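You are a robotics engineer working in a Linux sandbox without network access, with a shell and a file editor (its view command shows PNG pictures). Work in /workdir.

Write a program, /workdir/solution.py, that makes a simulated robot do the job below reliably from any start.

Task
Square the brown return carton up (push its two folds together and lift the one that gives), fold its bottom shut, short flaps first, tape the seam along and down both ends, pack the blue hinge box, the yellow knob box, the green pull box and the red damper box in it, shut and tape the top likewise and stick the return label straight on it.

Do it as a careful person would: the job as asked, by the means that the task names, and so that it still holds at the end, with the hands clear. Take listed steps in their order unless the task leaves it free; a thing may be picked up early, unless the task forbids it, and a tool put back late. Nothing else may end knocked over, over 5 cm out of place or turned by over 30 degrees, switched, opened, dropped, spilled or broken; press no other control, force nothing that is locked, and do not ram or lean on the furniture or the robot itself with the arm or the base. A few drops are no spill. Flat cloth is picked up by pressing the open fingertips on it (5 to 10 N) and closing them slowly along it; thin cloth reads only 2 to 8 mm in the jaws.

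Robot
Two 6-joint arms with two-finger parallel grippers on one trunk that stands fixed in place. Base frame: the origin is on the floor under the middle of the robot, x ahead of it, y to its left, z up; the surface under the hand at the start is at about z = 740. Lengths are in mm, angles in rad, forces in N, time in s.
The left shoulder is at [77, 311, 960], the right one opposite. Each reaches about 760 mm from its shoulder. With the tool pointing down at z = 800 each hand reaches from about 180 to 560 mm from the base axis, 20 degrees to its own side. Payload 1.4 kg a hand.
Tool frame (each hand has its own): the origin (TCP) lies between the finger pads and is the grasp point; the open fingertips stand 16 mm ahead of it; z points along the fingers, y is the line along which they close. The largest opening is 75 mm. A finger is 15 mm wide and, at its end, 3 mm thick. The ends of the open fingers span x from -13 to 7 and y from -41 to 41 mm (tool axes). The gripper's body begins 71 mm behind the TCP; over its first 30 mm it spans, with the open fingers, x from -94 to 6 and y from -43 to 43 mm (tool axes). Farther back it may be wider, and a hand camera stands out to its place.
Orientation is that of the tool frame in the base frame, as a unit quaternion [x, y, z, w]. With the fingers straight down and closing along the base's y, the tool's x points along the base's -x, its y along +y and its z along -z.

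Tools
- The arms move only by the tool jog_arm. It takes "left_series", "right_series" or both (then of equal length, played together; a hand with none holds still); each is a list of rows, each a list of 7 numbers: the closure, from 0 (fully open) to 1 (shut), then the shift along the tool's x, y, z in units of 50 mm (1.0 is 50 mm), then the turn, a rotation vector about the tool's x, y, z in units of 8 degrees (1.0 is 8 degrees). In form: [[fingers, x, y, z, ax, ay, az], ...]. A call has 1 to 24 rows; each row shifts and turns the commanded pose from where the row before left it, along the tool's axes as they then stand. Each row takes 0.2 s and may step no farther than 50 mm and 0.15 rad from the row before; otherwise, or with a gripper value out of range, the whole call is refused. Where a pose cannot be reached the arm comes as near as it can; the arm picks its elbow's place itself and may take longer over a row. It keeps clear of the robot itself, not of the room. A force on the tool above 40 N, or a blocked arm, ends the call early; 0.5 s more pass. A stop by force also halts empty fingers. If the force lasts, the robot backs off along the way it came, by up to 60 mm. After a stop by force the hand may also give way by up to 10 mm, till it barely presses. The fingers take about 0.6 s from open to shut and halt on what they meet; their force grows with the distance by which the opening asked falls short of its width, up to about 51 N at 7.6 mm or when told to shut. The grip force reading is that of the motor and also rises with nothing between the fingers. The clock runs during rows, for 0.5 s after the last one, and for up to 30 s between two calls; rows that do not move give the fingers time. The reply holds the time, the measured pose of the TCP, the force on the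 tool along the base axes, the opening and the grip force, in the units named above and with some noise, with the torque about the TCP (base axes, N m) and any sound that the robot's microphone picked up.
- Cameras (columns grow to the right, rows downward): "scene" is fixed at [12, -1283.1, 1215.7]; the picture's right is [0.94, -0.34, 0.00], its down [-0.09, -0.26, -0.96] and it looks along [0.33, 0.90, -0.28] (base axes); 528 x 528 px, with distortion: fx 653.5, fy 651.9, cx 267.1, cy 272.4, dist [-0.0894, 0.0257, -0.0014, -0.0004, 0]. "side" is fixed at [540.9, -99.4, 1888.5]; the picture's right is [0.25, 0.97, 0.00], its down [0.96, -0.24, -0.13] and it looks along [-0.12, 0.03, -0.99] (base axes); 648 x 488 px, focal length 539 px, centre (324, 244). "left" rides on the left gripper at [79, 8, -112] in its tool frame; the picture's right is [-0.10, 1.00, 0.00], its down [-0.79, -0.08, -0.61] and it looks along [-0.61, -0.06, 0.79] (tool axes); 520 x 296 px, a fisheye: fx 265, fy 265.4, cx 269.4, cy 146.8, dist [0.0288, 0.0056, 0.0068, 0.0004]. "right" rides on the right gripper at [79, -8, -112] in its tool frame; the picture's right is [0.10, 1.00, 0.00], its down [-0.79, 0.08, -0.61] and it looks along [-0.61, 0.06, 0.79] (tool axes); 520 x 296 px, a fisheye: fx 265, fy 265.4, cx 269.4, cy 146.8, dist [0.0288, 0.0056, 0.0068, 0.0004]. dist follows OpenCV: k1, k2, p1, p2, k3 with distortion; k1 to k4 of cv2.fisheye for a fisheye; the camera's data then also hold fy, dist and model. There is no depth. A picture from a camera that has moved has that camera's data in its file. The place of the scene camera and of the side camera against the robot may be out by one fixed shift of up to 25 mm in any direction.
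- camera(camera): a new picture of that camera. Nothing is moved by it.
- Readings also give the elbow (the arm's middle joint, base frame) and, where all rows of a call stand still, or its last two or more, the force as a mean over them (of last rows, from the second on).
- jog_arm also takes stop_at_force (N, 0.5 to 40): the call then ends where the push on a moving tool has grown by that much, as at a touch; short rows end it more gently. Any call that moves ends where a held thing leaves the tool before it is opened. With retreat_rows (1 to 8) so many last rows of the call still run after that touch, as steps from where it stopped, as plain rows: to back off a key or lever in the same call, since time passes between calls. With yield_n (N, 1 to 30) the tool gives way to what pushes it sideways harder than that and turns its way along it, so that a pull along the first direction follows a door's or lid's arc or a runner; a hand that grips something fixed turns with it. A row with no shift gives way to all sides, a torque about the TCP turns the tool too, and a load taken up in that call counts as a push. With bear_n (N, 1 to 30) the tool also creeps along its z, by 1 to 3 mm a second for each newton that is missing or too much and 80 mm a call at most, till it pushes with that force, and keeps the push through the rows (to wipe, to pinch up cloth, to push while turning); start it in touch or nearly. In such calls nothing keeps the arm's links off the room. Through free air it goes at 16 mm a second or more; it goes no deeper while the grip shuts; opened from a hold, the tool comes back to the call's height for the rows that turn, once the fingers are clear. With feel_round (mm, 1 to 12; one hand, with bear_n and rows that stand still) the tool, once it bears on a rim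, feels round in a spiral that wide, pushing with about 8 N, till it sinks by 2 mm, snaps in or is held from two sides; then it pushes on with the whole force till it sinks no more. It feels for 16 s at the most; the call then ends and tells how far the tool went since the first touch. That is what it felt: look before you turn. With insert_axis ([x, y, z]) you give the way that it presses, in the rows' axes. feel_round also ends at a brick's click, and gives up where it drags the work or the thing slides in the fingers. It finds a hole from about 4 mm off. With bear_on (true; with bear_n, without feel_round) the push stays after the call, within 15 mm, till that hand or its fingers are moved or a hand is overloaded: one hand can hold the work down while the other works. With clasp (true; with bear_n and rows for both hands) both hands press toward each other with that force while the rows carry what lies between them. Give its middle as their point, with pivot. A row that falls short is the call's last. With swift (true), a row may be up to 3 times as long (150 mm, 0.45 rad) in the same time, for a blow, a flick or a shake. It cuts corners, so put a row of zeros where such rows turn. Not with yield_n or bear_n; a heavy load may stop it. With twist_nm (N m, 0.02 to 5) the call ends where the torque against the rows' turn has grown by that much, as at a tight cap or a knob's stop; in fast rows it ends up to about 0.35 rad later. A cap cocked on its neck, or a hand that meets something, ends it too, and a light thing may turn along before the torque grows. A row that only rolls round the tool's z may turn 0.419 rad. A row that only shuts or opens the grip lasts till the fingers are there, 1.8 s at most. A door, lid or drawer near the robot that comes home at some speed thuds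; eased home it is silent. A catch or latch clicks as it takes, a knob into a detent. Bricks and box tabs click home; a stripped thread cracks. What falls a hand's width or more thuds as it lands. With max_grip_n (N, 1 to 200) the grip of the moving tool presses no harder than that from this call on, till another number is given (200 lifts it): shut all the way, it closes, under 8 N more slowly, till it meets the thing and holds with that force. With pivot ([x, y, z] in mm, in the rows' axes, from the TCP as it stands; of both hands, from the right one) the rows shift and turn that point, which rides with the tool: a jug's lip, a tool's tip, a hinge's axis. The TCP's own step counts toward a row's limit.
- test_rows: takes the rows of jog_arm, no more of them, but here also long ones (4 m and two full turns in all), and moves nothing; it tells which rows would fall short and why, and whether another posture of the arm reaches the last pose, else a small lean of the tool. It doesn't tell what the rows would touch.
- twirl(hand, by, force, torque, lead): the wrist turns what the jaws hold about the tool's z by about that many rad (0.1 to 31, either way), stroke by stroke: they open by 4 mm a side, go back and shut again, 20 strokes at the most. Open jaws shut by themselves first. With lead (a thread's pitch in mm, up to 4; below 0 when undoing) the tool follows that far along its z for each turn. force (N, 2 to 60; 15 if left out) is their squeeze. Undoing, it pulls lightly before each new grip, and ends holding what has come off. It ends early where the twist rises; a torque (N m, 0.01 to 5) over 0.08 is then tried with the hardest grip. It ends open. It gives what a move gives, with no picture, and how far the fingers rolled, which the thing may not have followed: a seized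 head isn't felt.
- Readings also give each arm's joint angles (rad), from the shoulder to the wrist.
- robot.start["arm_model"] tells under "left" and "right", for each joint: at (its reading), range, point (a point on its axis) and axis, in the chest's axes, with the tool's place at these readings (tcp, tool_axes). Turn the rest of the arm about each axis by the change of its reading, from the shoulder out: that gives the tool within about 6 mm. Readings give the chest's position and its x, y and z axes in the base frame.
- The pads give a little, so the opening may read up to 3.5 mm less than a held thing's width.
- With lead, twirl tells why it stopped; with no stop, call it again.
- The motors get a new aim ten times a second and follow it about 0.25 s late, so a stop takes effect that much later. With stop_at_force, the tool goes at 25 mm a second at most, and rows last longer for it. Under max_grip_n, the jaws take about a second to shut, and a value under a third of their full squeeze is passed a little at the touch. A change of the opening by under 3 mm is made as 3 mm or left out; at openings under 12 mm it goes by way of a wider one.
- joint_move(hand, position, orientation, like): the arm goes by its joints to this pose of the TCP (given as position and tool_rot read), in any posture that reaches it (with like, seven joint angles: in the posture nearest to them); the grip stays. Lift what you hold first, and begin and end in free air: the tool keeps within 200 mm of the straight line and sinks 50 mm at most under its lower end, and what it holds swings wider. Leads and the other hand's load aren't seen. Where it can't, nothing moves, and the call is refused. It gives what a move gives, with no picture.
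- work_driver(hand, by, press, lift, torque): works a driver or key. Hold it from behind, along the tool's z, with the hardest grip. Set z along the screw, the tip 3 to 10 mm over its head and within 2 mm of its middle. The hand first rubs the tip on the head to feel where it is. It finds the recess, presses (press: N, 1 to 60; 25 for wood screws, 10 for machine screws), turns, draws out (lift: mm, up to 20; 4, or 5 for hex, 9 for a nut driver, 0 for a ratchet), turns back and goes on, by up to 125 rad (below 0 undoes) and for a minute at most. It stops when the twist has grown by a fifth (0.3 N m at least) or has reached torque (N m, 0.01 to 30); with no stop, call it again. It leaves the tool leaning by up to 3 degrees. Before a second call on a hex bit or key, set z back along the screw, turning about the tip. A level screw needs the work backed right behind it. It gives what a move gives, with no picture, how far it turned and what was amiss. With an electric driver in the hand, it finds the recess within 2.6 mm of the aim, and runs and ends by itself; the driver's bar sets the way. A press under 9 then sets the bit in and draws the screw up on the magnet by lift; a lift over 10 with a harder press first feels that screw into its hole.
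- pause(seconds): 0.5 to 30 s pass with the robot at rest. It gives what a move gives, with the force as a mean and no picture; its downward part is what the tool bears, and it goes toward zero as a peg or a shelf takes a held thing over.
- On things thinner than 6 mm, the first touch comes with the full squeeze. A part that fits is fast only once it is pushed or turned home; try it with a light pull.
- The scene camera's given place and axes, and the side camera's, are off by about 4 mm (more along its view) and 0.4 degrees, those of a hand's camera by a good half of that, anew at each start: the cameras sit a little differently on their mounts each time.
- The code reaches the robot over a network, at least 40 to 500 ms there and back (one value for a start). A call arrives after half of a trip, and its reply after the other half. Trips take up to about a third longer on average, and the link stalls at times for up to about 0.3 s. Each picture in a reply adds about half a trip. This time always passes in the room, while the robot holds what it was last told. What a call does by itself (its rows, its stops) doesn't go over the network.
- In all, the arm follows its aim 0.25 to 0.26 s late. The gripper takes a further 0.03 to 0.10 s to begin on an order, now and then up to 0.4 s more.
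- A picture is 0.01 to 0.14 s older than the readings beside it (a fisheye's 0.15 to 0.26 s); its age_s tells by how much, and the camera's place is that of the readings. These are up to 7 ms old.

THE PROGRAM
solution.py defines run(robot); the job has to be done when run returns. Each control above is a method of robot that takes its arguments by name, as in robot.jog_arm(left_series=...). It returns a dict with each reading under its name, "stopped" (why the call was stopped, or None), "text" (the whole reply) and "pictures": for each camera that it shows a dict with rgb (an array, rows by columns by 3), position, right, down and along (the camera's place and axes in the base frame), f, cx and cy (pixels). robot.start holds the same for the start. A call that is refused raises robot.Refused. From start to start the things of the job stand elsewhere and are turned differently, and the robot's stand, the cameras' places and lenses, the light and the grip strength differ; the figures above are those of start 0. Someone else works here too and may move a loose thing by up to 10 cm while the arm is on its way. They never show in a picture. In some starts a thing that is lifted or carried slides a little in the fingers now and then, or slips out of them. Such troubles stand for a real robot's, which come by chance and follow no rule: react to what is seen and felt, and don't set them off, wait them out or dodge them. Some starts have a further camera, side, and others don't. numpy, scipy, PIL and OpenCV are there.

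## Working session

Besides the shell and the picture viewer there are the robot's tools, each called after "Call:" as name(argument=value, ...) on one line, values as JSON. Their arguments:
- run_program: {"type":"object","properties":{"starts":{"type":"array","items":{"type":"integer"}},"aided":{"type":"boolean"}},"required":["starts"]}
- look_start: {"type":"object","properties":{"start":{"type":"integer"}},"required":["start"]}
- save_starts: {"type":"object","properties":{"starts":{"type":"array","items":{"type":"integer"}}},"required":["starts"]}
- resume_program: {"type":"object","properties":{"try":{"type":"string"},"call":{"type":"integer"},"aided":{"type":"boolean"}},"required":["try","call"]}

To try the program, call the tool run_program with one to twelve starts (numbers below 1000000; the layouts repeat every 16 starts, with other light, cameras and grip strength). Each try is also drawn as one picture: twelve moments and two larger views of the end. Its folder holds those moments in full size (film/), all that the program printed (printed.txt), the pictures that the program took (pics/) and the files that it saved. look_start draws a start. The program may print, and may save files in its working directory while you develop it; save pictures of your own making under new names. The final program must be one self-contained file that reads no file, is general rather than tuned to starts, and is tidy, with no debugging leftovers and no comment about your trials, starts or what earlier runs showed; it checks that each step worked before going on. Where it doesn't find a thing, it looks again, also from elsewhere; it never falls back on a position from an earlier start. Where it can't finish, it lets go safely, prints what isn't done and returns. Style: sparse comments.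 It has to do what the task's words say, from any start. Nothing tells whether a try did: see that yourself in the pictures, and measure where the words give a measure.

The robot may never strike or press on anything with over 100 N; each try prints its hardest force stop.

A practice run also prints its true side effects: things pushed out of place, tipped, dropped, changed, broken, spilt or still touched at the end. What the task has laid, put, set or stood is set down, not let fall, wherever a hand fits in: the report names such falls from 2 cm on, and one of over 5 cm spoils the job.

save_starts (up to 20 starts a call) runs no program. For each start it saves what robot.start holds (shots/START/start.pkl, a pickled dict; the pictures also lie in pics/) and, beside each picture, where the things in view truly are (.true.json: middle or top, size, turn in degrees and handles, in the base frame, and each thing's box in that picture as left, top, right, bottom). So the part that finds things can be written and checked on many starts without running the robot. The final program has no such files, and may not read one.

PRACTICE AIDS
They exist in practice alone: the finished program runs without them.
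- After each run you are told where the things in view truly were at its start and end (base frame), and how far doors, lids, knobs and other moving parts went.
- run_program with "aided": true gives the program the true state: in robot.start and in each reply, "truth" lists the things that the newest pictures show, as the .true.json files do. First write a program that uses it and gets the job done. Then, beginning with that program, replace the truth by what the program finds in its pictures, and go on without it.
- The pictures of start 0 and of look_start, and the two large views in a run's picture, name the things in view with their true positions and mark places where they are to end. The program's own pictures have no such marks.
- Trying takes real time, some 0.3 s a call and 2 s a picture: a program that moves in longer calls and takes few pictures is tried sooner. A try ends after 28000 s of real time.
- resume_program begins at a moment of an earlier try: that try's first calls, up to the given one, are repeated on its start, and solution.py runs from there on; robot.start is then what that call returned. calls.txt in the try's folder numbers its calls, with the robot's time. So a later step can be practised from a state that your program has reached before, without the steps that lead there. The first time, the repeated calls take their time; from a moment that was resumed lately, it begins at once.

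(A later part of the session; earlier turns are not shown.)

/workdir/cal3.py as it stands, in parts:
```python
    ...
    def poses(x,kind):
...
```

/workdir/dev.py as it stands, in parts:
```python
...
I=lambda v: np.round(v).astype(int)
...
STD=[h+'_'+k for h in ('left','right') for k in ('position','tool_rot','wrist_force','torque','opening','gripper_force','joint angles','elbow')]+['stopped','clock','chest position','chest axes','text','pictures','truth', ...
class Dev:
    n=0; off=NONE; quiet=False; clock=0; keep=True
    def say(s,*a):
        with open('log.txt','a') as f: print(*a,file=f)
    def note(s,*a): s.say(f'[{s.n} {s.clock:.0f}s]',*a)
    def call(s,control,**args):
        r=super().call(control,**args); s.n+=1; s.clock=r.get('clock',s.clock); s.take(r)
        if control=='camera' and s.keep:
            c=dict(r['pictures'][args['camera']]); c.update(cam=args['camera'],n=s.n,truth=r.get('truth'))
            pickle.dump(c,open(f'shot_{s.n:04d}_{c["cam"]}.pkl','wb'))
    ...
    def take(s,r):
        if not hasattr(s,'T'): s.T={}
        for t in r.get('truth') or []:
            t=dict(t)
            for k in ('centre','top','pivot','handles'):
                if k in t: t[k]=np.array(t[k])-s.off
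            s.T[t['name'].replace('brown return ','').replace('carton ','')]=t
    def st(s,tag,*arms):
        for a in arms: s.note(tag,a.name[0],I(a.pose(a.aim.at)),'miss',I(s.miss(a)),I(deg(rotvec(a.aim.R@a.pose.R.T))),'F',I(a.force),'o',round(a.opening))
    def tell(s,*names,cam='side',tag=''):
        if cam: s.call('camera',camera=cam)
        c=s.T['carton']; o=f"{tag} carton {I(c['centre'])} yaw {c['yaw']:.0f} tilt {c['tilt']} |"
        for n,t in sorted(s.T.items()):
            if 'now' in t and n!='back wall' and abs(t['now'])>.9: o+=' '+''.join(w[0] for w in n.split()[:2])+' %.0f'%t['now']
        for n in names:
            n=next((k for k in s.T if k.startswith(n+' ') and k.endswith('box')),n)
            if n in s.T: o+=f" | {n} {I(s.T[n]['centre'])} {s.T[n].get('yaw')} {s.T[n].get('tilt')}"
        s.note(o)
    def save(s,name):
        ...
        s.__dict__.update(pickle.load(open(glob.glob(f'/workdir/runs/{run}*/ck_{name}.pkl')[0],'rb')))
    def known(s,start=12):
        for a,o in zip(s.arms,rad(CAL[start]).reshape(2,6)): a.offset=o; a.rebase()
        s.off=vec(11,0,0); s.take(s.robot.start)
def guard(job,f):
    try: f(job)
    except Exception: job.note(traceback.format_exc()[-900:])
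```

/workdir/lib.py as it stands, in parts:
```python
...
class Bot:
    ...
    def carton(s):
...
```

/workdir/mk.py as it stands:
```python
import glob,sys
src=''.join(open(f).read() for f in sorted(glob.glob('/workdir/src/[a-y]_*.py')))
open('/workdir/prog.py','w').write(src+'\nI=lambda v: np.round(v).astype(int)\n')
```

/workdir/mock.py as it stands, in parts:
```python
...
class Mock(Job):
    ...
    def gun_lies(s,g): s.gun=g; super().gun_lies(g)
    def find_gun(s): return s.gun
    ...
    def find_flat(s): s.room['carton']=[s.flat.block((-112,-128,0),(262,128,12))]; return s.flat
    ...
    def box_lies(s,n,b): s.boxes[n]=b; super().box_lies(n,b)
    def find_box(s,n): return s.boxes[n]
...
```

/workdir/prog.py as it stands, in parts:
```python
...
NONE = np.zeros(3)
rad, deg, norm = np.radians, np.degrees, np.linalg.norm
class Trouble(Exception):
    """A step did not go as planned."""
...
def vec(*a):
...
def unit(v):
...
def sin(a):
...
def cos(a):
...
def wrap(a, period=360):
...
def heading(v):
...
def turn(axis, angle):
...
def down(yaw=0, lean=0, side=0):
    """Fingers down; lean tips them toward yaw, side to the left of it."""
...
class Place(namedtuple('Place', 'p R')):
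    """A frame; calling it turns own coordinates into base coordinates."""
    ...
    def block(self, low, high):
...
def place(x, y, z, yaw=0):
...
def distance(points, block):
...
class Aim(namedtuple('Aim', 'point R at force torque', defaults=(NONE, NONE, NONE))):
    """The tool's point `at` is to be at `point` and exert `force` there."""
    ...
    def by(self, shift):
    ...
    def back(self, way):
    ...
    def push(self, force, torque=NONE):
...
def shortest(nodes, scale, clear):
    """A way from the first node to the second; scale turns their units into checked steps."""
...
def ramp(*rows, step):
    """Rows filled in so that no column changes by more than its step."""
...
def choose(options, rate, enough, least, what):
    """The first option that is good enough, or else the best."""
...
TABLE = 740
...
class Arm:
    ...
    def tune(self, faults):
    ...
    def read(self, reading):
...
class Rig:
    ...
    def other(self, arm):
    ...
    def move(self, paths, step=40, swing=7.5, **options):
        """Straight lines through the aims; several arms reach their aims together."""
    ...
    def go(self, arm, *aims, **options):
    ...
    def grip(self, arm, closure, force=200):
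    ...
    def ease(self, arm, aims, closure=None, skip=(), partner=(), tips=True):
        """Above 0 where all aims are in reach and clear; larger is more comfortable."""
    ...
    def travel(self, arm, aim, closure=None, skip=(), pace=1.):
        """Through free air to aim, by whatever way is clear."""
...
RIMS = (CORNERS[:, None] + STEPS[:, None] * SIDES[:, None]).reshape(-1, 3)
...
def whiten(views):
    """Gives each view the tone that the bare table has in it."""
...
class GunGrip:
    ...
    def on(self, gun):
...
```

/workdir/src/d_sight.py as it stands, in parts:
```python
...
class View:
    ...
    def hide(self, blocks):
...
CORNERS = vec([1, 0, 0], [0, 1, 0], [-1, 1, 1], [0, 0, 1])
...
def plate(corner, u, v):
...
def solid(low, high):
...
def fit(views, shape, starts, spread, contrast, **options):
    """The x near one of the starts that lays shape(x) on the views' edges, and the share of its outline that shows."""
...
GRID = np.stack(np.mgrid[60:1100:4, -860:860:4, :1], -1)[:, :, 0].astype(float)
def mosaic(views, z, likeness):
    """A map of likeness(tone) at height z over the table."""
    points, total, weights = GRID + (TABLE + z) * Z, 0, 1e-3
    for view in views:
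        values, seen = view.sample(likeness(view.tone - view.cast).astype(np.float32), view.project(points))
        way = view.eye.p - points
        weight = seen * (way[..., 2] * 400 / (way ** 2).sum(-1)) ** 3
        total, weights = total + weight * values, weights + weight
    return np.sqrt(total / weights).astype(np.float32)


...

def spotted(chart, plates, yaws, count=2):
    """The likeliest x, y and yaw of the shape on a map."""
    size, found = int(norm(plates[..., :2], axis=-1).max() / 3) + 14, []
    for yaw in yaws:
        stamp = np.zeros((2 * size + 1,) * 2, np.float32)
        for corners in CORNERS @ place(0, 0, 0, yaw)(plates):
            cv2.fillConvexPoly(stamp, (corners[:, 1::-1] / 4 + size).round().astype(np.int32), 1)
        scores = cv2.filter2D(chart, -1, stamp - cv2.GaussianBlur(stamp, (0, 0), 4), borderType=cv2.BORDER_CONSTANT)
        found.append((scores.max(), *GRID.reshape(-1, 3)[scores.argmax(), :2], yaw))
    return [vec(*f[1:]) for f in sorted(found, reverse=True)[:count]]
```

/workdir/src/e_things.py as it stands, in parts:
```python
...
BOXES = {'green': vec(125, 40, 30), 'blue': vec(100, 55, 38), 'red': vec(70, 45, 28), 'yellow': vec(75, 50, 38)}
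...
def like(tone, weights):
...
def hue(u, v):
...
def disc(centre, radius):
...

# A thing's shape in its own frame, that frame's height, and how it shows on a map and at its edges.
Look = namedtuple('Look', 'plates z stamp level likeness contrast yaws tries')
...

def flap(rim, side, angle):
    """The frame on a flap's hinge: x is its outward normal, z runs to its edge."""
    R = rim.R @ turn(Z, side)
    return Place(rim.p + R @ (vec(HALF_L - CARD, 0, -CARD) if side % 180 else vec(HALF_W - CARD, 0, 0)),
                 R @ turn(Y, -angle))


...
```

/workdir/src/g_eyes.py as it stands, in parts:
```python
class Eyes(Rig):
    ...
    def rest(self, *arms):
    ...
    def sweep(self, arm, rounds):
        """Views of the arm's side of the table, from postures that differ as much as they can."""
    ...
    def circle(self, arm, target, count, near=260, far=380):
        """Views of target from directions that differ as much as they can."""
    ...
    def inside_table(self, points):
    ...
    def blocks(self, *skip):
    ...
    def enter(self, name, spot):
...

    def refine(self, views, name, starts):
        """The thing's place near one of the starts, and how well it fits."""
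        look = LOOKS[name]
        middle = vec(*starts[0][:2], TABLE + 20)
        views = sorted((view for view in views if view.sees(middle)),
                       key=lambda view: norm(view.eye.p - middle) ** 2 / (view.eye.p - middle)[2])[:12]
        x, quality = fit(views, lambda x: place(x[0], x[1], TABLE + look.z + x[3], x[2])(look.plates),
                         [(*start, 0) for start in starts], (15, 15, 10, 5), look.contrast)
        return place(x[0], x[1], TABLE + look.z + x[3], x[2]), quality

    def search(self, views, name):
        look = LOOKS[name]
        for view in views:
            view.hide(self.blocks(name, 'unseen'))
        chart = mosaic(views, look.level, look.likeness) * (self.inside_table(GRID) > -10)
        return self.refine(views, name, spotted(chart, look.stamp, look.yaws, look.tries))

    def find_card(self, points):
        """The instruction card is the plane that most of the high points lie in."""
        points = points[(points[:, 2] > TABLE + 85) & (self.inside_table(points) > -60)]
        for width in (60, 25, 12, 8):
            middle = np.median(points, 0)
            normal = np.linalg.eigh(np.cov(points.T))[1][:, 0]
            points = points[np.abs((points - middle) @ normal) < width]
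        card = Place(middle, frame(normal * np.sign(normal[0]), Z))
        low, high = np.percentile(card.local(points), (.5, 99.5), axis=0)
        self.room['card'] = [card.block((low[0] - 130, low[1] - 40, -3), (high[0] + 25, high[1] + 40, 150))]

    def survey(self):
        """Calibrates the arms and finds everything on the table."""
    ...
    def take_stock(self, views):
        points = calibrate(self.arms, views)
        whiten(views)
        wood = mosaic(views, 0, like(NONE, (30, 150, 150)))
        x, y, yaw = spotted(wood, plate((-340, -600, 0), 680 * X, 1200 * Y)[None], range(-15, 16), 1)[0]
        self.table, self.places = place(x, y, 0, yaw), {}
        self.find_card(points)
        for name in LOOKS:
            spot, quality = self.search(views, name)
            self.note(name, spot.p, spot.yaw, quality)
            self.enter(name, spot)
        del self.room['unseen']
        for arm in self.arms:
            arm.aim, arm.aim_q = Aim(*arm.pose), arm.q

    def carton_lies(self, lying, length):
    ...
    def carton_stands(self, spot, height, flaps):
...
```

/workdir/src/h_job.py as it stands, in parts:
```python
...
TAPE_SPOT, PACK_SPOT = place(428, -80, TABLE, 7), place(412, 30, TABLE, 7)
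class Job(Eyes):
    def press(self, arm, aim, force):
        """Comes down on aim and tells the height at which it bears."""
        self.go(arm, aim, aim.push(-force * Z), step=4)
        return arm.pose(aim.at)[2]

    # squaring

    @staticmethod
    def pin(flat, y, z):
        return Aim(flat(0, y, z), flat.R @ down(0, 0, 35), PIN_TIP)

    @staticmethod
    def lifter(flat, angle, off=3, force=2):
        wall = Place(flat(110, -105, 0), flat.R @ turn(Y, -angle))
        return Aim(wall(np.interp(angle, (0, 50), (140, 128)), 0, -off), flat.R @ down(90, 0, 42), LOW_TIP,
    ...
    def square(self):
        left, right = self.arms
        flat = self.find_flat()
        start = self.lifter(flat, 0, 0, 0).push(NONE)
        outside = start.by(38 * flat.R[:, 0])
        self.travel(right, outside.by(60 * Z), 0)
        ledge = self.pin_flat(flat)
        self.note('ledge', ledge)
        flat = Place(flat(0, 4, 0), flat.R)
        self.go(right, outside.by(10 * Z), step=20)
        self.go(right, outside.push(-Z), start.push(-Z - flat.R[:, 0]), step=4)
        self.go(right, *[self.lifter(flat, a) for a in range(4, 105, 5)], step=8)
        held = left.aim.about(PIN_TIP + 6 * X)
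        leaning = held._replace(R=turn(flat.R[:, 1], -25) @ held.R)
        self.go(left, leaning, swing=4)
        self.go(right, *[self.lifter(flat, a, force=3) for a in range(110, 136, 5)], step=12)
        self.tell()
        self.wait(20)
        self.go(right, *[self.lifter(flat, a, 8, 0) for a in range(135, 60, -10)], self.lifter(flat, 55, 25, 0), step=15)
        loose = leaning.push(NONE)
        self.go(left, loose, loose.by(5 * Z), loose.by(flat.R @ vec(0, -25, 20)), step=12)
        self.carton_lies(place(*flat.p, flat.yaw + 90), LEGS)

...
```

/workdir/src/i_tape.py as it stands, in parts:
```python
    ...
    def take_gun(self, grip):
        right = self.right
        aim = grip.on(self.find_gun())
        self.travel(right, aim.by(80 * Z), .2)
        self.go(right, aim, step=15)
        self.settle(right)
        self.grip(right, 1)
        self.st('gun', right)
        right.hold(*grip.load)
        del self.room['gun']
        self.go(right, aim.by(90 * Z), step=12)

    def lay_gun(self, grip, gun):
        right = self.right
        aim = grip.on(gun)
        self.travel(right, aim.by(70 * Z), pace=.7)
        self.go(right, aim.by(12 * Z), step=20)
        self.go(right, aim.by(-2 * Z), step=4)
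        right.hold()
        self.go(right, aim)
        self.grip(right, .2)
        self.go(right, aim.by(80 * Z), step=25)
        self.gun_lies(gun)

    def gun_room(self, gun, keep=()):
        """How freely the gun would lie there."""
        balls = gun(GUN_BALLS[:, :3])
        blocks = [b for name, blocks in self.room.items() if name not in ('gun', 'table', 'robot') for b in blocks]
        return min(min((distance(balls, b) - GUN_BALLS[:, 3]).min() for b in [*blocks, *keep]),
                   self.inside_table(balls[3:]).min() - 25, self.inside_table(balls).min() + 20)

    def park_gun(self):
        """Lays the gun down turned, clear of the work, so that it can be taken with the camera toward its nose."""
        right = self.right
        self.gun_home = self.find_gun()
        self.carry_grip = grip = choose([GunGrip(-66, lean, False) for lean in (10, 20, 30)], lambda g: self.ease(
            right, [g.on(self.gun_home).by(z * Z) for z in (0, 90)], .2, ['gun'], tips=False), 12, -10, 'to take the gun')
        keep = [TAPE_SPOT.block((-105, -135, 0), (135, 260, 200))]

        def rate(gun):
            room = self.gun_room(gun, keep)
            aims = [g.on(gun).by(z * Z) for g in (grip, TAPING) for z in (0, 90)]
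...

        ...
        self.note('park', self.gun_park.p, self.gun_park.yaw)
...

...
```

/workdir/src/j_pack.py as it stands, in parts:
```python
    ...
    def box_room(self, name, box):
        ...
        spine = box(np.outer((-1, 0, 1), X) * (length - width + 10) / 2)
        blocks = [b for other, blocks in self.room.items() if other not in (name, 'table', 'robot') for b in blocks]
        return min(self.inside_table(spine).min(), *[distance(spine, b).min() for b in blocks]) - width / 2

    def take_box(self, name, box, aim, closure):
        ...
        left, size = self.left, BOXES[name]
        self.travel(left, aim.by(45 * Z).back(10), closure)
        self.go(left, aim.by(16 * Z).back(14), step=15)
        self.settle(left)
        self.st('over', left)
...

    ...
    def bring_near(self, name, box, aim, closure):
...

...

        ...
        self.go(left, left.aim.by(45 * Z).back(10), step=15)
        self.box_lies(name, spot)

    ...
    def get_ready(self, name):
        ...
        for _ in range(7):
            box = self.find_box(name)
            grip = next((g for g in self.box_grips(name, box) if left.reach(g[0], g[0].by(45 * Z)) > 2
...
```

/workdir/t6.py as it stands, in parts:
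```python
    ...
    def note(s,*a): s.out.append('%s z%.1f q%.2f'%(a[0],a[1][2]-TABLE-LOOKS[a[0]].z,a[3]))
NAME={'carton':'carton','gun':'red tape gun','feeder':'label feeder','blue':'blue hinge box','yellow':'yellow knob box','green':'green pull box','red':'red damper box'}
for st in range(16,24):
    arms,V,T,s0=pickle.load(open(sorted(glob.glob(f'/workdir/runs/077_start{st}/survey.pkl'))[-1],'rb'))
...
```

View /workdir/v/a.png

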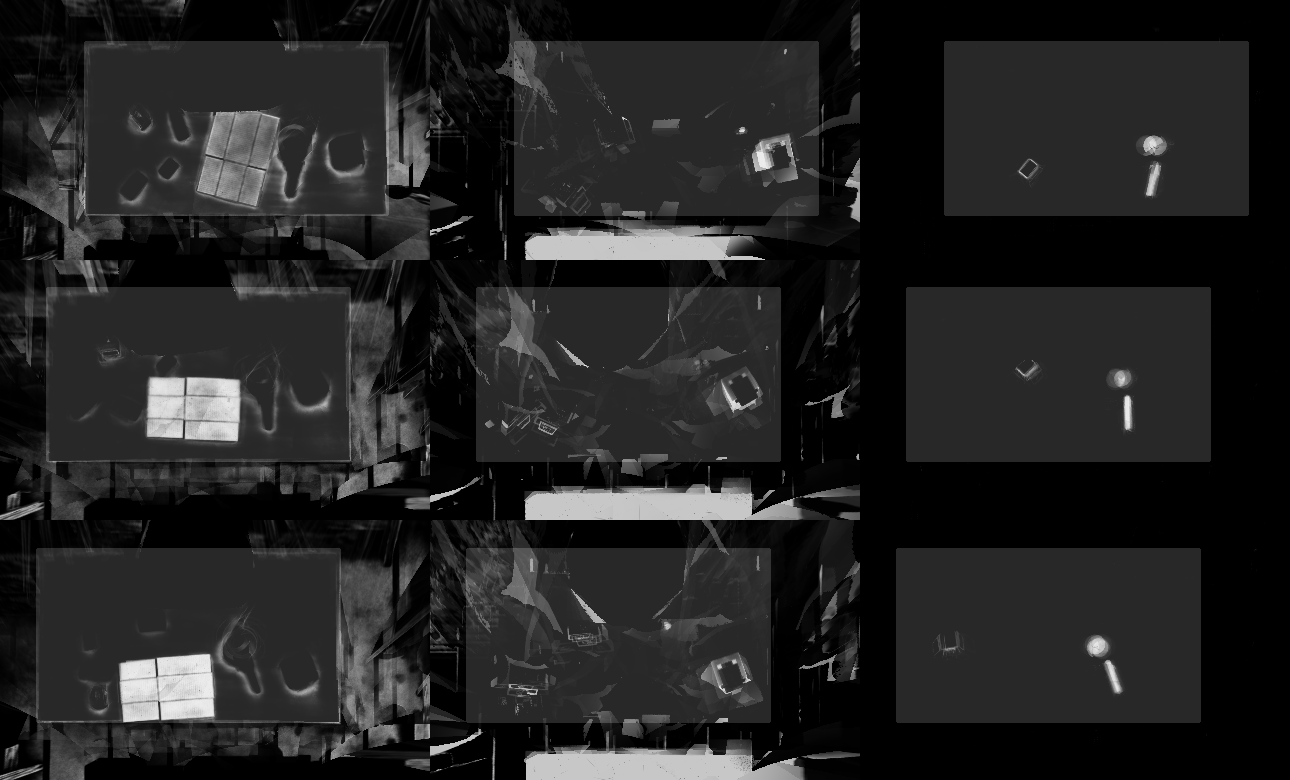

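```bash
cd /workdir; python3 - <<'E'
s=open('src/d_sight.py').read()
s=s.replace("return np.sqrt(total / weights).astype(np.float32)","return (total / weights).astype(np.float32)")
i=s.index("def spotted(")
s=s[:i]+'''def spotted(chart, plates, yaws):
    """The likeliest places of the shape on a map; for each, x, y and yaw at all yaws, the best first."""
    size, scores = int(norm(plates[..., :2], axis=-1).max() / 3) + 14, []
    for yaw in yaws:
        stamp = np.zeros((2 * size + 1,) * 2, np.float32)
        for corners in CORNERS @ place(0, 0, 0, yaw)(plates):
            cv2.fillConvexPoly(stamp, (corners[:, 1::-1] / 4 + size).round().astype(np.int32), 1)
        scores.append(cv2.filter2D(chart, -1, stamp - cv2.GaussianBlur(stamp, (0, 0), 4), borderType=cv2.BORDER_CONSTANT))
    scores, points = np.reshape(scores, (len(yaws), -1)), GRID.reshape(-1, 3)[:, :2]
    while True:
        near = norm(points - points[scores.max(0).argmax()], axis=1) < 60
        starts = np.c_[points[near][scores[:, near].argmax(1)], yaws]
        yield starts[np.argsort(-scores[:, near].max(1))]
        scores[:, near] = -np.inf
'''
open('src/d_sight.py','w').write(s)
s=open('src/e_things.py').read()
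i=s.index("# A thing's shape"); j=s.index("def flap(")
s=s[:i]+'''def border(size, width):
    return np.array([plate(s * size / 2, -s * size[i] * np.eye(3)[i], -s * width * np.eye(3)[1 - i])
                     for i, s in product((0, 1), (-1, 1))])


# A thing's shape in its own frame, that frame's height, and how it shows on a map and at its edges.
Look = namedtuple('Look', 'plates z stamp level likeness contrast yaws tries')


def box_look(size, u, v):
    u, v = unit(vec(u, v))
    return Look(solid(-size / 2, size / 2), size[2] / 2, border(size, 4), size[2], hue(u, v), vec(0, u, v) * 5,
                range(0, 180, 15), 12)


FLAT = np.vstack([solid((-111, -123, 4), (35, 123, 9.5)), solid((45, -126.5, 8), (261, 126.5, 12)),
                  solid((-111, -126.5, 0), (110, 126.5, 3.5)), solid((110, -123, 2), (261, 123, 7))])
RED_PARTS = np.vstack([solid((-150, -26.7, -14), (-24, -8.4, 15.4)), disc((37, 9.2, 24), 37)])
BROWN, ON_WOOD = like((-.32, .11, .2), (15, 150, 80)), vec(-2, 3, 3)
LOOKS = {'gun': Look(RED_PARTS, 29, RED_PARTS, 50, hue(.97, -.24), vec(0, 3, -3), range(0, 360, 5), 3),
         'carton': Look(FLAT, 0, FLAT[:12], 8, BROWN, ON_WOOD, range(0, 360, 3), 1),
         'feeder': Look(solid((-57.4, -49.2, 0), (59.4, 56.8, 73)), 0, border(vec(124, 124, 0), 18), 70,
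                        lambda t: np.clip(-2 * t[..., 0] - 1.2, 0, 1) * (t[..., 1] < .05), vec(-1.5, -1, -1),
                        range(-130, -45, 10), 9),
         'green': box_look(BOXES['green'], -1, .5), 'blue': box_look(BOXES['blue'], -.67, -.75),
         'red': box_look(BOXES['red'], 1, -.25), 'yellow': box_look(BOXES['yellow'], .03, 1.1)}


'''+s[j:]
open('src/e_things.py','w').write(s)
s=open('src/g_eyes.py').read()
s=s.replace("def refine(self, views, name, starts):","def refine(self, views, name, starts, rise=1):").replace("(15, 15, 10, 5), look.contrast)","(15, 15, 10, rise), look.contrast)")
i=s.index("    def search("); j=s.index("    def find_card")
s=s[:i]+'''    def search(self, views, name, rise=1):
        look = LOOKS[name]
        for view in views:
            view.hide(self.blocks(name, 'unseen'))
        chart = mosaic(views, look.level, look.likeness) * (self.inside_table(GRID) > -20)
        return max((self.refine(views, name, starts[:look.tries], rise)
                    for starts in islice(spotted(chart, look.stamp, look.yaws), 3)), key=lambda found: found[1])

'''+s[j:]
s=s.replace("x, y, yaw = spotted(wood, plate((-340, -600, 0), 680 * X, 1200 * Y)[None], range(-15, 16), 1)[0]","x, y, yaw = next(spotted(wood, plate((-340, -600, 0), 680 * X, 1200 * Y)[None], range(-15, 16)))[0]")
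s=s.replace("""        self.find_card(points)
        for name in LOOKS:
""","""        low = np.mean([TABLE + LOOKS[name].z - self.search(views, name, 6)[0].p[2] for name in ('gun', 'carton')]) * Z
        for view in views:
            view.eye = Place(view.eye.p + low, view.eye.R)
        for arm in self.arms:
            arm.tune(arm.faults + np.r_[np.zeros(18), low])
        self.find_card(points + low)
        for name in LOOKS:
""")
open('src/g_eyes.py','w').write(s)
E
python3 mk.py; python3 t6.py | sed 's/  */ /g' | cut -c1-230
```

```text
16 30s gun z0.5 q0.84 [-10 0 0] carton z0.1 q0.57 [-11 -1 0] feeder z1.4 q0.71 [-11 0 1] green z-1.5 q0.58 [-8 0 0] blue z2.0 q0.79 [-9 -1 0] red z1.1 q0.76 [-9 -1 0] yellow z-1.7 q0.58 [-9 0 0] [829 -61 827] [176 228 76] [ 86 1 -
17 28s gun z-0.1 q0.75 [3 4 1] carton z0.4 q0.53 [0 3 1] feeder z-0.1 q0.69 [3 4 0] green z2.3 q0.64 [-1 4 1] blue z3.1 q0.80 [0 4 0] red z-0.9 q0.72 [ 2 5 -2] yellow z-0.2 q0.81 [ 11 -75 19] [902 143 827] [177 227 76] [ 85 7 -52]
18 30s gun z-0.6 q0.77 [-7 5 1] carton z0.5 q0.53 [-9 4 0] feeder z-1.7 q0.73 [-4 6 0] green z-1.1 q0.53 [-7 6 0] blue z-0.2 q0.64 [-11 7 1] red z4.0 q0.74 [-10 4 1] yellow z0.6 q0.63 [-9 6 0] [974 107 825] [176 227 76] [ 86 1 -52
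19 30s gun z0.5 q0.79 [-12 2 0] carton z-0.3 q0.58 [-14 1 0] feeder z0.2 q0.76 [-11 2 0] green z-1.2 q0.63 [-11 2 1] blue z2.1 q0.85 [-13 0 1] red z-1.1 q0.61 [-15 2 1] yellow z0.5 q0.68 [-15 1 0] [917 150 826] [177 217 76] [ 86 0
20 26s gun z0.5 q0.83 [-10 3 1] carton z-0.5 q0.57 [-11 2 0] feeder z1.3 q0.70 [-9 4 1] green z1.9 q0.74 [-12 3 1] blue z0.4 q0.87 [-11 3 0] red z-0.0 q0.72 [-12 5 1] yellow z1.0 q0.74 [-13 3 0] [788 253 829] [177 228 76] [ 86 3 -
21 30s gun z-0.2 q0.77 [ 3 -1 -1] carton z0.4 q0.57 [ 4 -3 -1] feeder z2.1 q0.66 [ 1 -2 -1] green z3.0 q0.59 [13 -6 -6] blue z0.6 q0.79 [ 8 -1 -1] red z1.9 q0.75 [ 8 -1 -1] yellow z2.9 q0.66 [6 0 1] [862 152 830] [176 224 76] [ 86
22 28s gun z0.2 q0.84 [-4 -2 0] carton z-0.2 q0.55 [-3 -3 0] feeder z1.3 q0.71 [-4 -2 0] green z0.4 q0.65 [-1 -2 0] blue z-1.0 q0.73 [-4 -3 0] red z-1.5 q0.60 [ 0 -1 0] yellow z1.9 q0.75 [-2 -2 0] [927 72 827] [177 223 76] [ 86 0 
23 28s gun z0.2 q0.84 [-10 4 0] carton z-0.2 q0.53 [-13 3 0] feeder z0.3 q0.75 [-8 5 1] green z-1.4 q0.62 [-13 4 1] blue z3.2 q0.80 [-14 2 0] red z0.1 q0.78 [-14 4 1] yellow z2.4 q0.69 [-15 3 2] [809 28 828] [177 227 76] [ 86 1 -5
```

```bash
cd /workdir; python3 - <<'E'
s=open('src/d_sight.py').read()
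s=s.replace("""        yield starts[np.argsort(-scores[:, near].max(1))]""","""        yield starts[np.argsort(-scores[:, near].max(1))], max(scores.max(), 1e-6)""")
s=s.replace('''"""The likeliest places of the shape on a map; for each, x, y and yaw at all yaws, the best first."""''','''"""The likeliest places of the shape on a map: for each, x, y and yaw at all yaws, the best first, and a score."""''')
open('src/d_sight.py','w').write(s)
s=open('src/g_eyes.py').read()
s=s.replace("range(-15, 16)))[0]","range(-15, 16)))[0][0]")
s=s.replace("""        return max((self.refine(views, name, starts[:look.tries], rise)
                    for starts in islice(spotted(chart, look.stamp, look.yaws), 3)), key=lambda found: found[1])
""","""        found = [(self.refine(views, name, starts[:look.tries], rise), score)
                 for starts, score in islice(spotted(chart, look.stamp, look.yaws), 3)]
        return max(found, key=lambda f: f[0][1] * f[1] ** .5)[0]
""")
s=s.replace("""        x, quality = fit(views, lambda x: place(x[0]""","""        for view in views:
            foot = view.eye.p * (1, 1, 0) + middle * Z
            view.hide([b for b in self.blocks(name, 'unseen') if distance(foot, b) < norm(foot - middle) - 30])
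        x, quality = fit(views, lambda x: place(x[0]""")
open('src/g_eyes.py','w').write(s)
E
python3 mk.py; python3 t6.py | sed 's/  */ /g' | cut -c1-215
```

```text
16 31s gun z0.5 q0.84 [-10 0 0] carton z-0.4 q0.56 [-11 -1 0] feeder z1.3 q0.70 [-11 0 1] green z-1.4 q0.57 [-8 -1 -1] blue z2.0 q0.79 [-9 -1 0] red z1.1 q0.76 [-9 -1 0] yellow z-1.7 q0.58 [-9 0 0] [829 -61 827] [17
17 27s gun z-0.2 q0.75 [2 4 1] carton z0.1 q0.52 [0 3 1] feeder z-0.1 q0.69 [3 4 0] green z2.3 q0.64 [-1 4 1] blue z3.0 q0.80 [0 4 0] red z-0.4 q0.67 [1 5 0] yellow z-1.0 q0.53 [-4 6 -1] [902 143 827] [177 227 76] [
18 30s gun z-0.8 q0.76 [-6 5 1] carton z0.6 q0.53 [-9 4 0] feeder z-1.7 q0.73 [-4 6 0] green z-1.0 q0.52 [-7 6 0] blue z-0.1 q0.64 [-11 7 1] red z4.0 q0.74 [-10 4 1] yellow z0.8 q0.64 [-9 6 0] [974 107 825] [176 227
19 28s gun z0.6 q0.79 [-12 2 0] carton z-0.6 q0.58 [-13 1 0] feeder z0.3 q0.74 [-12 2 0] green z-1.1 q0.62 [-12 2 1] blue z2.0 q0.84 [-13 1 1] red z-1.1 q0.61 [-15 2 1] yellow z0.5 q0.68 [-15 1 0] [917 150 826] [177
20 27s gun z0.5 q0.83 [-10 3 1] carton z-0.5 q0.55 [-11 2 0] feeder z1.4 q0.68 [-9 4 0] green z2.0 q0.74 [-12 3 1] blue z0.3 q0.87 [-12 3 0] red z0.1 q0.71 [-12 5 1] yellow z1.0 q0.74 [-13 3 0] [788 253 829] [177 22
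21 28s gun z-0.2 q0.77 [ 3 -1 -1] carton z0.1 q0.56 [ 4 -3 -1] feeder z2.2 q0.63 [ 1 -2 -1] green z-0.4 q0.58 [ 8 -3 -1] blue z0.6 q0.79 [ 8 -1 -1] red z1.9 q0.75 [ 8 -1 -1] yellow z2.9 q0.64 [6 0 1] [862 152 830] [
22 30s gun z0.2 q0.84 [-4 -2 0] carton z-0.2 q0.55 [-3 -3 0] feeder z1.3 q0.69 [-4 -2 0] green z0.4 q0.65 [-1 -2 0] blue z-0.8 q0.74 [-4 -3 0] red z-1.5 q0.60 [ 0 -1 0] yellow z2.4 q0.70 [-2 -2 0] [927 72 827] [177 
23 30s gun z0.2 q0.84 [-10 4 0] carton z-0.2 q0.53 [-13 3 0] feeder z0.3 q0.74 [-8 5 1] green z-1.5 q0.60 [-13 4 1] blue z3.2 q0.80 [-14 2 0] red z0.2 q0.78 [-14 4 1] yellow z2.4 q0.68 [-15 3 2] [809 28 828] [177 22
```

```bash
cd /workdir; python3 - <<'E'
s=open('src/g_eyes.py').read()
s=s.replace("""    def find_card(""",'''    def judge(self, views, name):
        whiten(views)
        old = self.places[name]
        return max(self.search(views, name), self.refine(views, name, [(*old.p[:2], old.yaw)]), key=lambda found: found[1])

    def find(self, name, *arms):
        """Looks at the thing from near by, and from farther round if it does not show."""
        look = LOOKS[name]
        middle = self.places[name]((look.plates.min((0, 1)) + look.plates.max((0, 1))) / 2)
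        for gather in (lambda arm: self.circle(arm, middle, 4 // len(arms)), lambda arm: self.circle(arm, middle, 5, 380, 480),
                       lambda arm: self.sweep(arm, 1)):
            views = [view for arm in arms for view in gather(arm)]
            spot, quality = self.judge(views, name)
            self.report(name, views, spot, quality)
            if quality > .4:
                self.enter(name, spot)
                return spot
        raise Trouble(f'the {name} is not to be seen')

    def stayed(self, arm, name):
        """Tells from the hand's present picture whether the thing still lies where it was found."""
        views = [self.look(arm)]
        spot, quality = self.judge(views, name)
        self.report(name + ' hover', views, spot, quality)
        return True

    def find_card(''')
s=s.replace("            self.note(name, spot.p, spot.yaw, quality)\n","            self.qualities.append(quality)\n").replace("self.table, self.places = place(x, y, 0, yaw), {}","self.table, self.places, self.qualities = place(x, y, 0, yaw), {}, []")
open('src/g_eyes.py','w').write(s)
s=open('src/h_job.py').read()
s=s.replace("""    # squaring
""",'''    # laying the flat carton ready

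    def flat_room(self, poses, *skip):
        """The room round the flat carton at each x, y and yaw of its middle."""
        rim = (RIMS @ plate((-186, -127, 6), 372 * X, 254 * Y)).T
        c, s = cos(poses[:, 2:]), sin(poses[:, 2:])
        points = np.stack([poses[:, :1] + c * rim[0] - s * rim[1], poses[:, 1:2] + s * rim[0] + c * rim[1], 0 * c + TABLE + rim[2]], -1)
        return np.min([distance(points, block).min(1) for block in self.blocks('carton', *skip)]
                      + [self.inside_table(points.mean(1)) - 80], 0)

    def flat_merit(self, x, y, yaw):
        """Above 0 where the carton can be squared; larger is better."""
        middle = place(x, y, TABLE + 6, yaw)
        left_fold = middle([(-190, side, 0) for side in range(-125, 126, 25)])
        beside = min(distance(left_fold, block).min() for block in self.blocks('carton'))
        return min(x - 445, 520 - x, y + 25, 135 - y, 3 * (8 - abs(yaw + 90)), beside - 45, self.flat_room(vec((x, y, yaw)))[0] + 15,
                   self.inside_table(middle(-75, -127, 0)) - 20)

    def drag(self, start, end):
        """Slides the flat carton with a fingertip of each hand pressed on it."""
        spots = [place(x, y, TABLE + 9, yaw) for x, y, yaw in ramp(start, start, end, step=(8, 8, 3))]

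        def touches(arm, x, y, swing, some=slice(None)):
            lean = np.interp(max(norm((spot(x, y, 0) - arm.base)[:2]) for spot in (spots[0], spots[-1])), (420, 660), (0, 45))
            return [Aim(spot(x, y, 0), down(heading(spot(x, y, 0) - arm.base) + swing * arm.sign, lean), vec(4, 0, 16))
                    for spot in spots[some]]

        def rate(option):
            paths = {arm: touches(arm, sign * option[0], sign * option[1], option[2], slice(None, None, max(len(spots) // 3, 1)))
                     for arm, sign in zip(self.arms, (1, -1))}
            return min(self.ease(arm, [a], 1, ['carton', 'table'], [b]) for arm in self.arms
                       for a, b in zip(paths[arm], paths[self.other(arm)]))

        x, y, swing = choose(product((-150, 150, -110, 110), (0, 80, -80), (0, -30)), rate, 25, 5, 'to slide the carton')
        paths = {arm: touches(arm, sign * x, sign * y, swing) for arm, sign in zip(self.arms, (1, -1))}
        self.rest(self.right)
        for arm, path in paths.items():
            self.travel(arm, path[0].by(40 * Z), 1)
        self.move({arm: [path[0].by(4 * Z), path[0].push(-5 * Z)] for arm, path in paths.items()}, step=12)
        self.move({arm: [b.push(2.5 * unit(b.point - a.point) - 5 * Z) for a, b in zip(path, path[1:])] for arm, path in paths.items()})
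        self.note('drag', I(start), I(end), x, y, swing); self.st('dragged', *self.arms)
        self.move({arm: [path[-1].push(-5 * Z), path[-1], path[-1].by(50 * Z)] for arm, path in paths.items()}, step=15)

    def lay_ready(self):
        """Slides the flat carton to where both hands can work on it."""
        for _ in range(8):
            flat = self.find('carton', *self.arms)
            now = vec(*flat(75, 0, 0)[:2], wrap(flat.yaw + 90) - 90)
            if self.flat_merit(*now) > 0:
                return flat
            goals = sorted(product(range(460, 510, 10), range(-10, 130, 10), (-90, -93, -87)), key=lambda goal: norm(goal - now))
            goal = choose(goals, lambda goal: self.flat_merit(*goal), 12, -200, 'to square the carton')
            nodes = np.vstack([now, goal, (now + goal) / 2 + self.random.uniform(-1, 1, (150, 3)) * (90, 120, abs(now - goal)[2] / 2 + 5)])
            for skip in ((), BOXES):
                need = min(8, *self.flat_room(nodes[:2], *skip)) - 3
                path = shortest(nodes, vec(.1, .1, .35), lambda poses: self.flat_room(poses, *skip) > need)
                if path is not None:
                    break
            else:
                raise Trouble('there is no way to slide the carton')
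            self.drag(now, now + (path[1] - now) * min(1, 45 / (abs(path[1] - now)[2] + 1)))
        raise Trouble('the flat carton does not slide into place')

    # squaring
''')
s=s.replace("flat = self.find_flat()","flat = self.places['carton']")
open('src/h_job.py','w').write(s)
s=open('src/i_tape.py').read()
s=s.replace("aim = grip.on(self.find_gun())\n        self.travel(right, aim.by(80 * Z), .2)\n","aim = grip.on(self.find('gun', right))\n        self.travel(right, aim.by(80 * Z), .2)\n        self.stayed(right, 'gun')\n")
s=s.replace("self.gun_lies(gun)","self.enter('gun', gun)").replace("self.gun_home = self.find_gun()","self.gun_home = self.places['gun']")
s=s.replace("""        blocks = [b for name, blocks in self.room.items() if name not in ('gun', 'table', 'robot') for b in blocks]
""","").replace("[*blocks, *keep]","[*self.blocks('gun'), *keep]")
s=s.replace("keep = [TAPE_SPOT.block((-105, -135, 0), (135, 260, 200))]","keep = [TAPE_SPOT.block((-105, -135, 0), (150, 260, 200))]")
open('src/i_tape.py','w').write(s)
s=open('src/j_pack.py').read()
s=s.replace("self.box_lies(name, spot)","self.enter(name, spot)").replace("self.find_box(name)","self.find(name, left)")
s=s.replace("""        blocks = [b for other, blocks in self.room.items() if other not in (name, 'table', 'robot') for b in blocks]
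""","").replace("for b in blocks]) - width","for b in self.blocks(name)]) - width")
s=s.replace("""aim.by(45 * Z).back(10), closure)
""","""aim.by(45 * Z).back(10), closure)
        self.stayed(left, name)
""")
open('src/j_pack.py','w').write(s)
s=open('dev.py').read()
s=s.replace("""                if k in t: t[k]=np.array(t[k])-s.off
""","""                if k in t: t[k]=s.W(np.array(t[k],float))
            if 'yaw' in t: t['yaw']=round(t['yaw']+s.W.yaw,1)
""").replace("n=0; off=NONE;","n=0; W=place(0,0,0); ").replace("keep=True","keep=False")
s=s.replace("def tell(s,*names,cam='side',tag=''):\n        if cam: s.call('camera',camera=cam)","def tell(s,*names,cam='scene',tag=''):\n        if not s.T: return\n        if cam: s.keep=True; s.call('camera',camera=cam); s.keep=False")
i=s.index("    def known("); j=s.index("def guard")
s=s[:i]+'''    def align(s):
        if not s.T: return
        ns=['carton',*BOXES]; A=np.array([s.places[n].p[:2] for n in ns]); B=np.array([s.T[NAME[n]]['centre'][:2] for n in ns])
        k=norm(A-B,axis=1)<30; A,B=A[k],B[k]
        a,b=A-A.mean(0),B-B.mean(0); th=deg(np.arctan2(np.sum(b[:,0]*a[:,1]-b[:,1]*a[:,0]),np.sum(a*b)))
        s.W=Place(np.r_[A.mean(0),0]-turn(Z,th)@np.r_[B.mean(0),0],turn(Z,th)); T=list(s.T.values()); s.take(dict(truth=T))
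        s.note('survey',I(s.W.p),round(th,1),*[f'{n} {s.err(n,s.places[n])} q{q*100:.0f}' for n,q in zip(LOOKS,s.qualities)])
    def err(s,n,spot):
        t=s.T.get(NAME[n])
        return I(np.r_[(spot.p-t['centre'])[:2],wrap(spot.yaw-t['yaw'],180 if n in BOXES else 360)]) if t else ''
    def report(s,name,views,spot,q):
        s.note('found',name,I(np.r_[spot.p[:2],spot.yaw]),'err',s.err(name.split()[0],spot),f'q{q*100:.0f}'); s.dump(name,views)
    def dump(s,name,views,**k):
        for v in views: v.__dict__.pop('tone',None)
        pickle.dump(dict(views=views,T=s.T,room=s.room,places=s.places,table=s.table,carton=getattr(s,'carton',None),**k),open(f'views_{s.n:04d}_{name.replace(" ","_")}.pkl','wb'))
'''+s[j:]
s=s.replace("class Dev:","NAME={'carton':'carton','gun':'red tape gun','feeder':'label feeder','blue':'blue hinge box','yellow':'yellow knob box','green':'green pull box','red':'red damper box'}\nclass Dev:")
open('dev.py','w').write(s)
E
cat > aid.py <<'E'
from dev import *
class Aid(Dev,Job):
    def body(s,tag,z,arms,**k):
        V=[v for a in arms for v in s.circle(a,s.carton(0,0,z),3,300,420)]; s.tell()
        s.dump(tag,V,**k); return (s.T['carton']['centre']+s.T['back wall']['centre'])/2,wrap(s.T['carton']['yaw']+90,180)
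    def find_lying(s,length):
        m,yaw=s.body('lying',80,s.arms,length=length); c=place(*m[:2],740,yaw); c=Place(c(-(76-(length-101))/2,0,0),c.R); s.carton_lies(c,length); s.rest(s.left); return c
    def find_rim(s,height,short,long,arms=None):
        m,yaw=s.body('rim',height-20,s.arms if arms is None else arms,height=height,short=short,long=long); s.carton_stands(place(*m[:2],740,yaw),height,76*cos(min(short,long))+4); return place(*m[:2],740+height,yaw)
E
cat > solution.py <<'E'
import sys; sys.path.insert(0,'/workdir')
from aid import *
def main(b):
    b.take(b.robot.start); b.survey(); b.align(); b.save('survey')
    for arm in b.arms:
        out=[]
        for r,a in ((330,-10),(330,30),(450,-25),(450,25),(450,50),(560,-20),(560,20),(650,0)):
            for da in (0,8,-8,16,-16):
                p=arm.base*(1,1,0)+turn(Z,(a+da)*arm.sign)@vec(r,0,TABLE); lean=np.interp(r,(420,660),(0,45))
                aim=Aim(p,down((a+da)*arm.sign,lean),vec(7 if lean else 0,0,16))
                if b.inside_table(p)>20 and b.ease(arm,[aim],1,['table'])>12:
                    b.travel(arm,aim.by(30*Z),1); b.go(arm,aim.by(8*Z),step=10); out.append(f'r{r} a{a+da} {b.press(arm,aim,4)-TABLE:.1f}'); b.go(arm,aim,aim.by(30*Z),step=15); break
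        b.note('touch',arm.name,' | '.join(out)); b.rest(arm)
    b.park_gun(); b.save('parked'); b.lay_ready(); b.save('ready'); b.tell()
    b.square(); b.tell(); b.save('square')
def run(robot): guard(Aid(robot),main)
E
python3 mk.py; python3 -c "import aid"; cat > la <<'E'
#!/bin/bash
# la run [grep pattern]: condensed logs of all tries of a run
r=${1:-$(ls /workdir/runs | tail -1 | cut -c1-3)}; [ "$r" = L ] && r=$(ls /workdir/runs | tail -1 | cut -c1-3)
for d in /workdir/runs/${r}_*; do echo "== $(basename $d)"; ./ll $(basename $d) | grep -v CHECKPOINT | grep -E "${2:-.}" | tail -${3:-1000}; done
E
chmod +x la; sed -i 's#runs/$1\* | tail#runs/$1 /workdir/runs/$1* 2>/dev/null | head -${2:-999} | tail#' ll; cat > ll <<'E'
#!/bin/bash
d=/workdir/runs/$1; [ -n "$1" ] && [ -d "$d" ] || d=$(ls -d /workdir/runs/$1* | tail -1)
cat $d/log.txt | grep -v '^ *[~^]\+ *$' | sed 's/  */ /g; s/\[ /[/g; s/bb 9[01] //; s/fb 9[01] //; s/lb 9[0-4] //; s/rb 9[0-4] //; s/tilt 90 //' | awk '{k=$0; sub(/^\[[^]]*\]/,"",k); if(k!=p) print; p=k}' | cut -c1-${W:-220}
E
```

```text
(no output)
```

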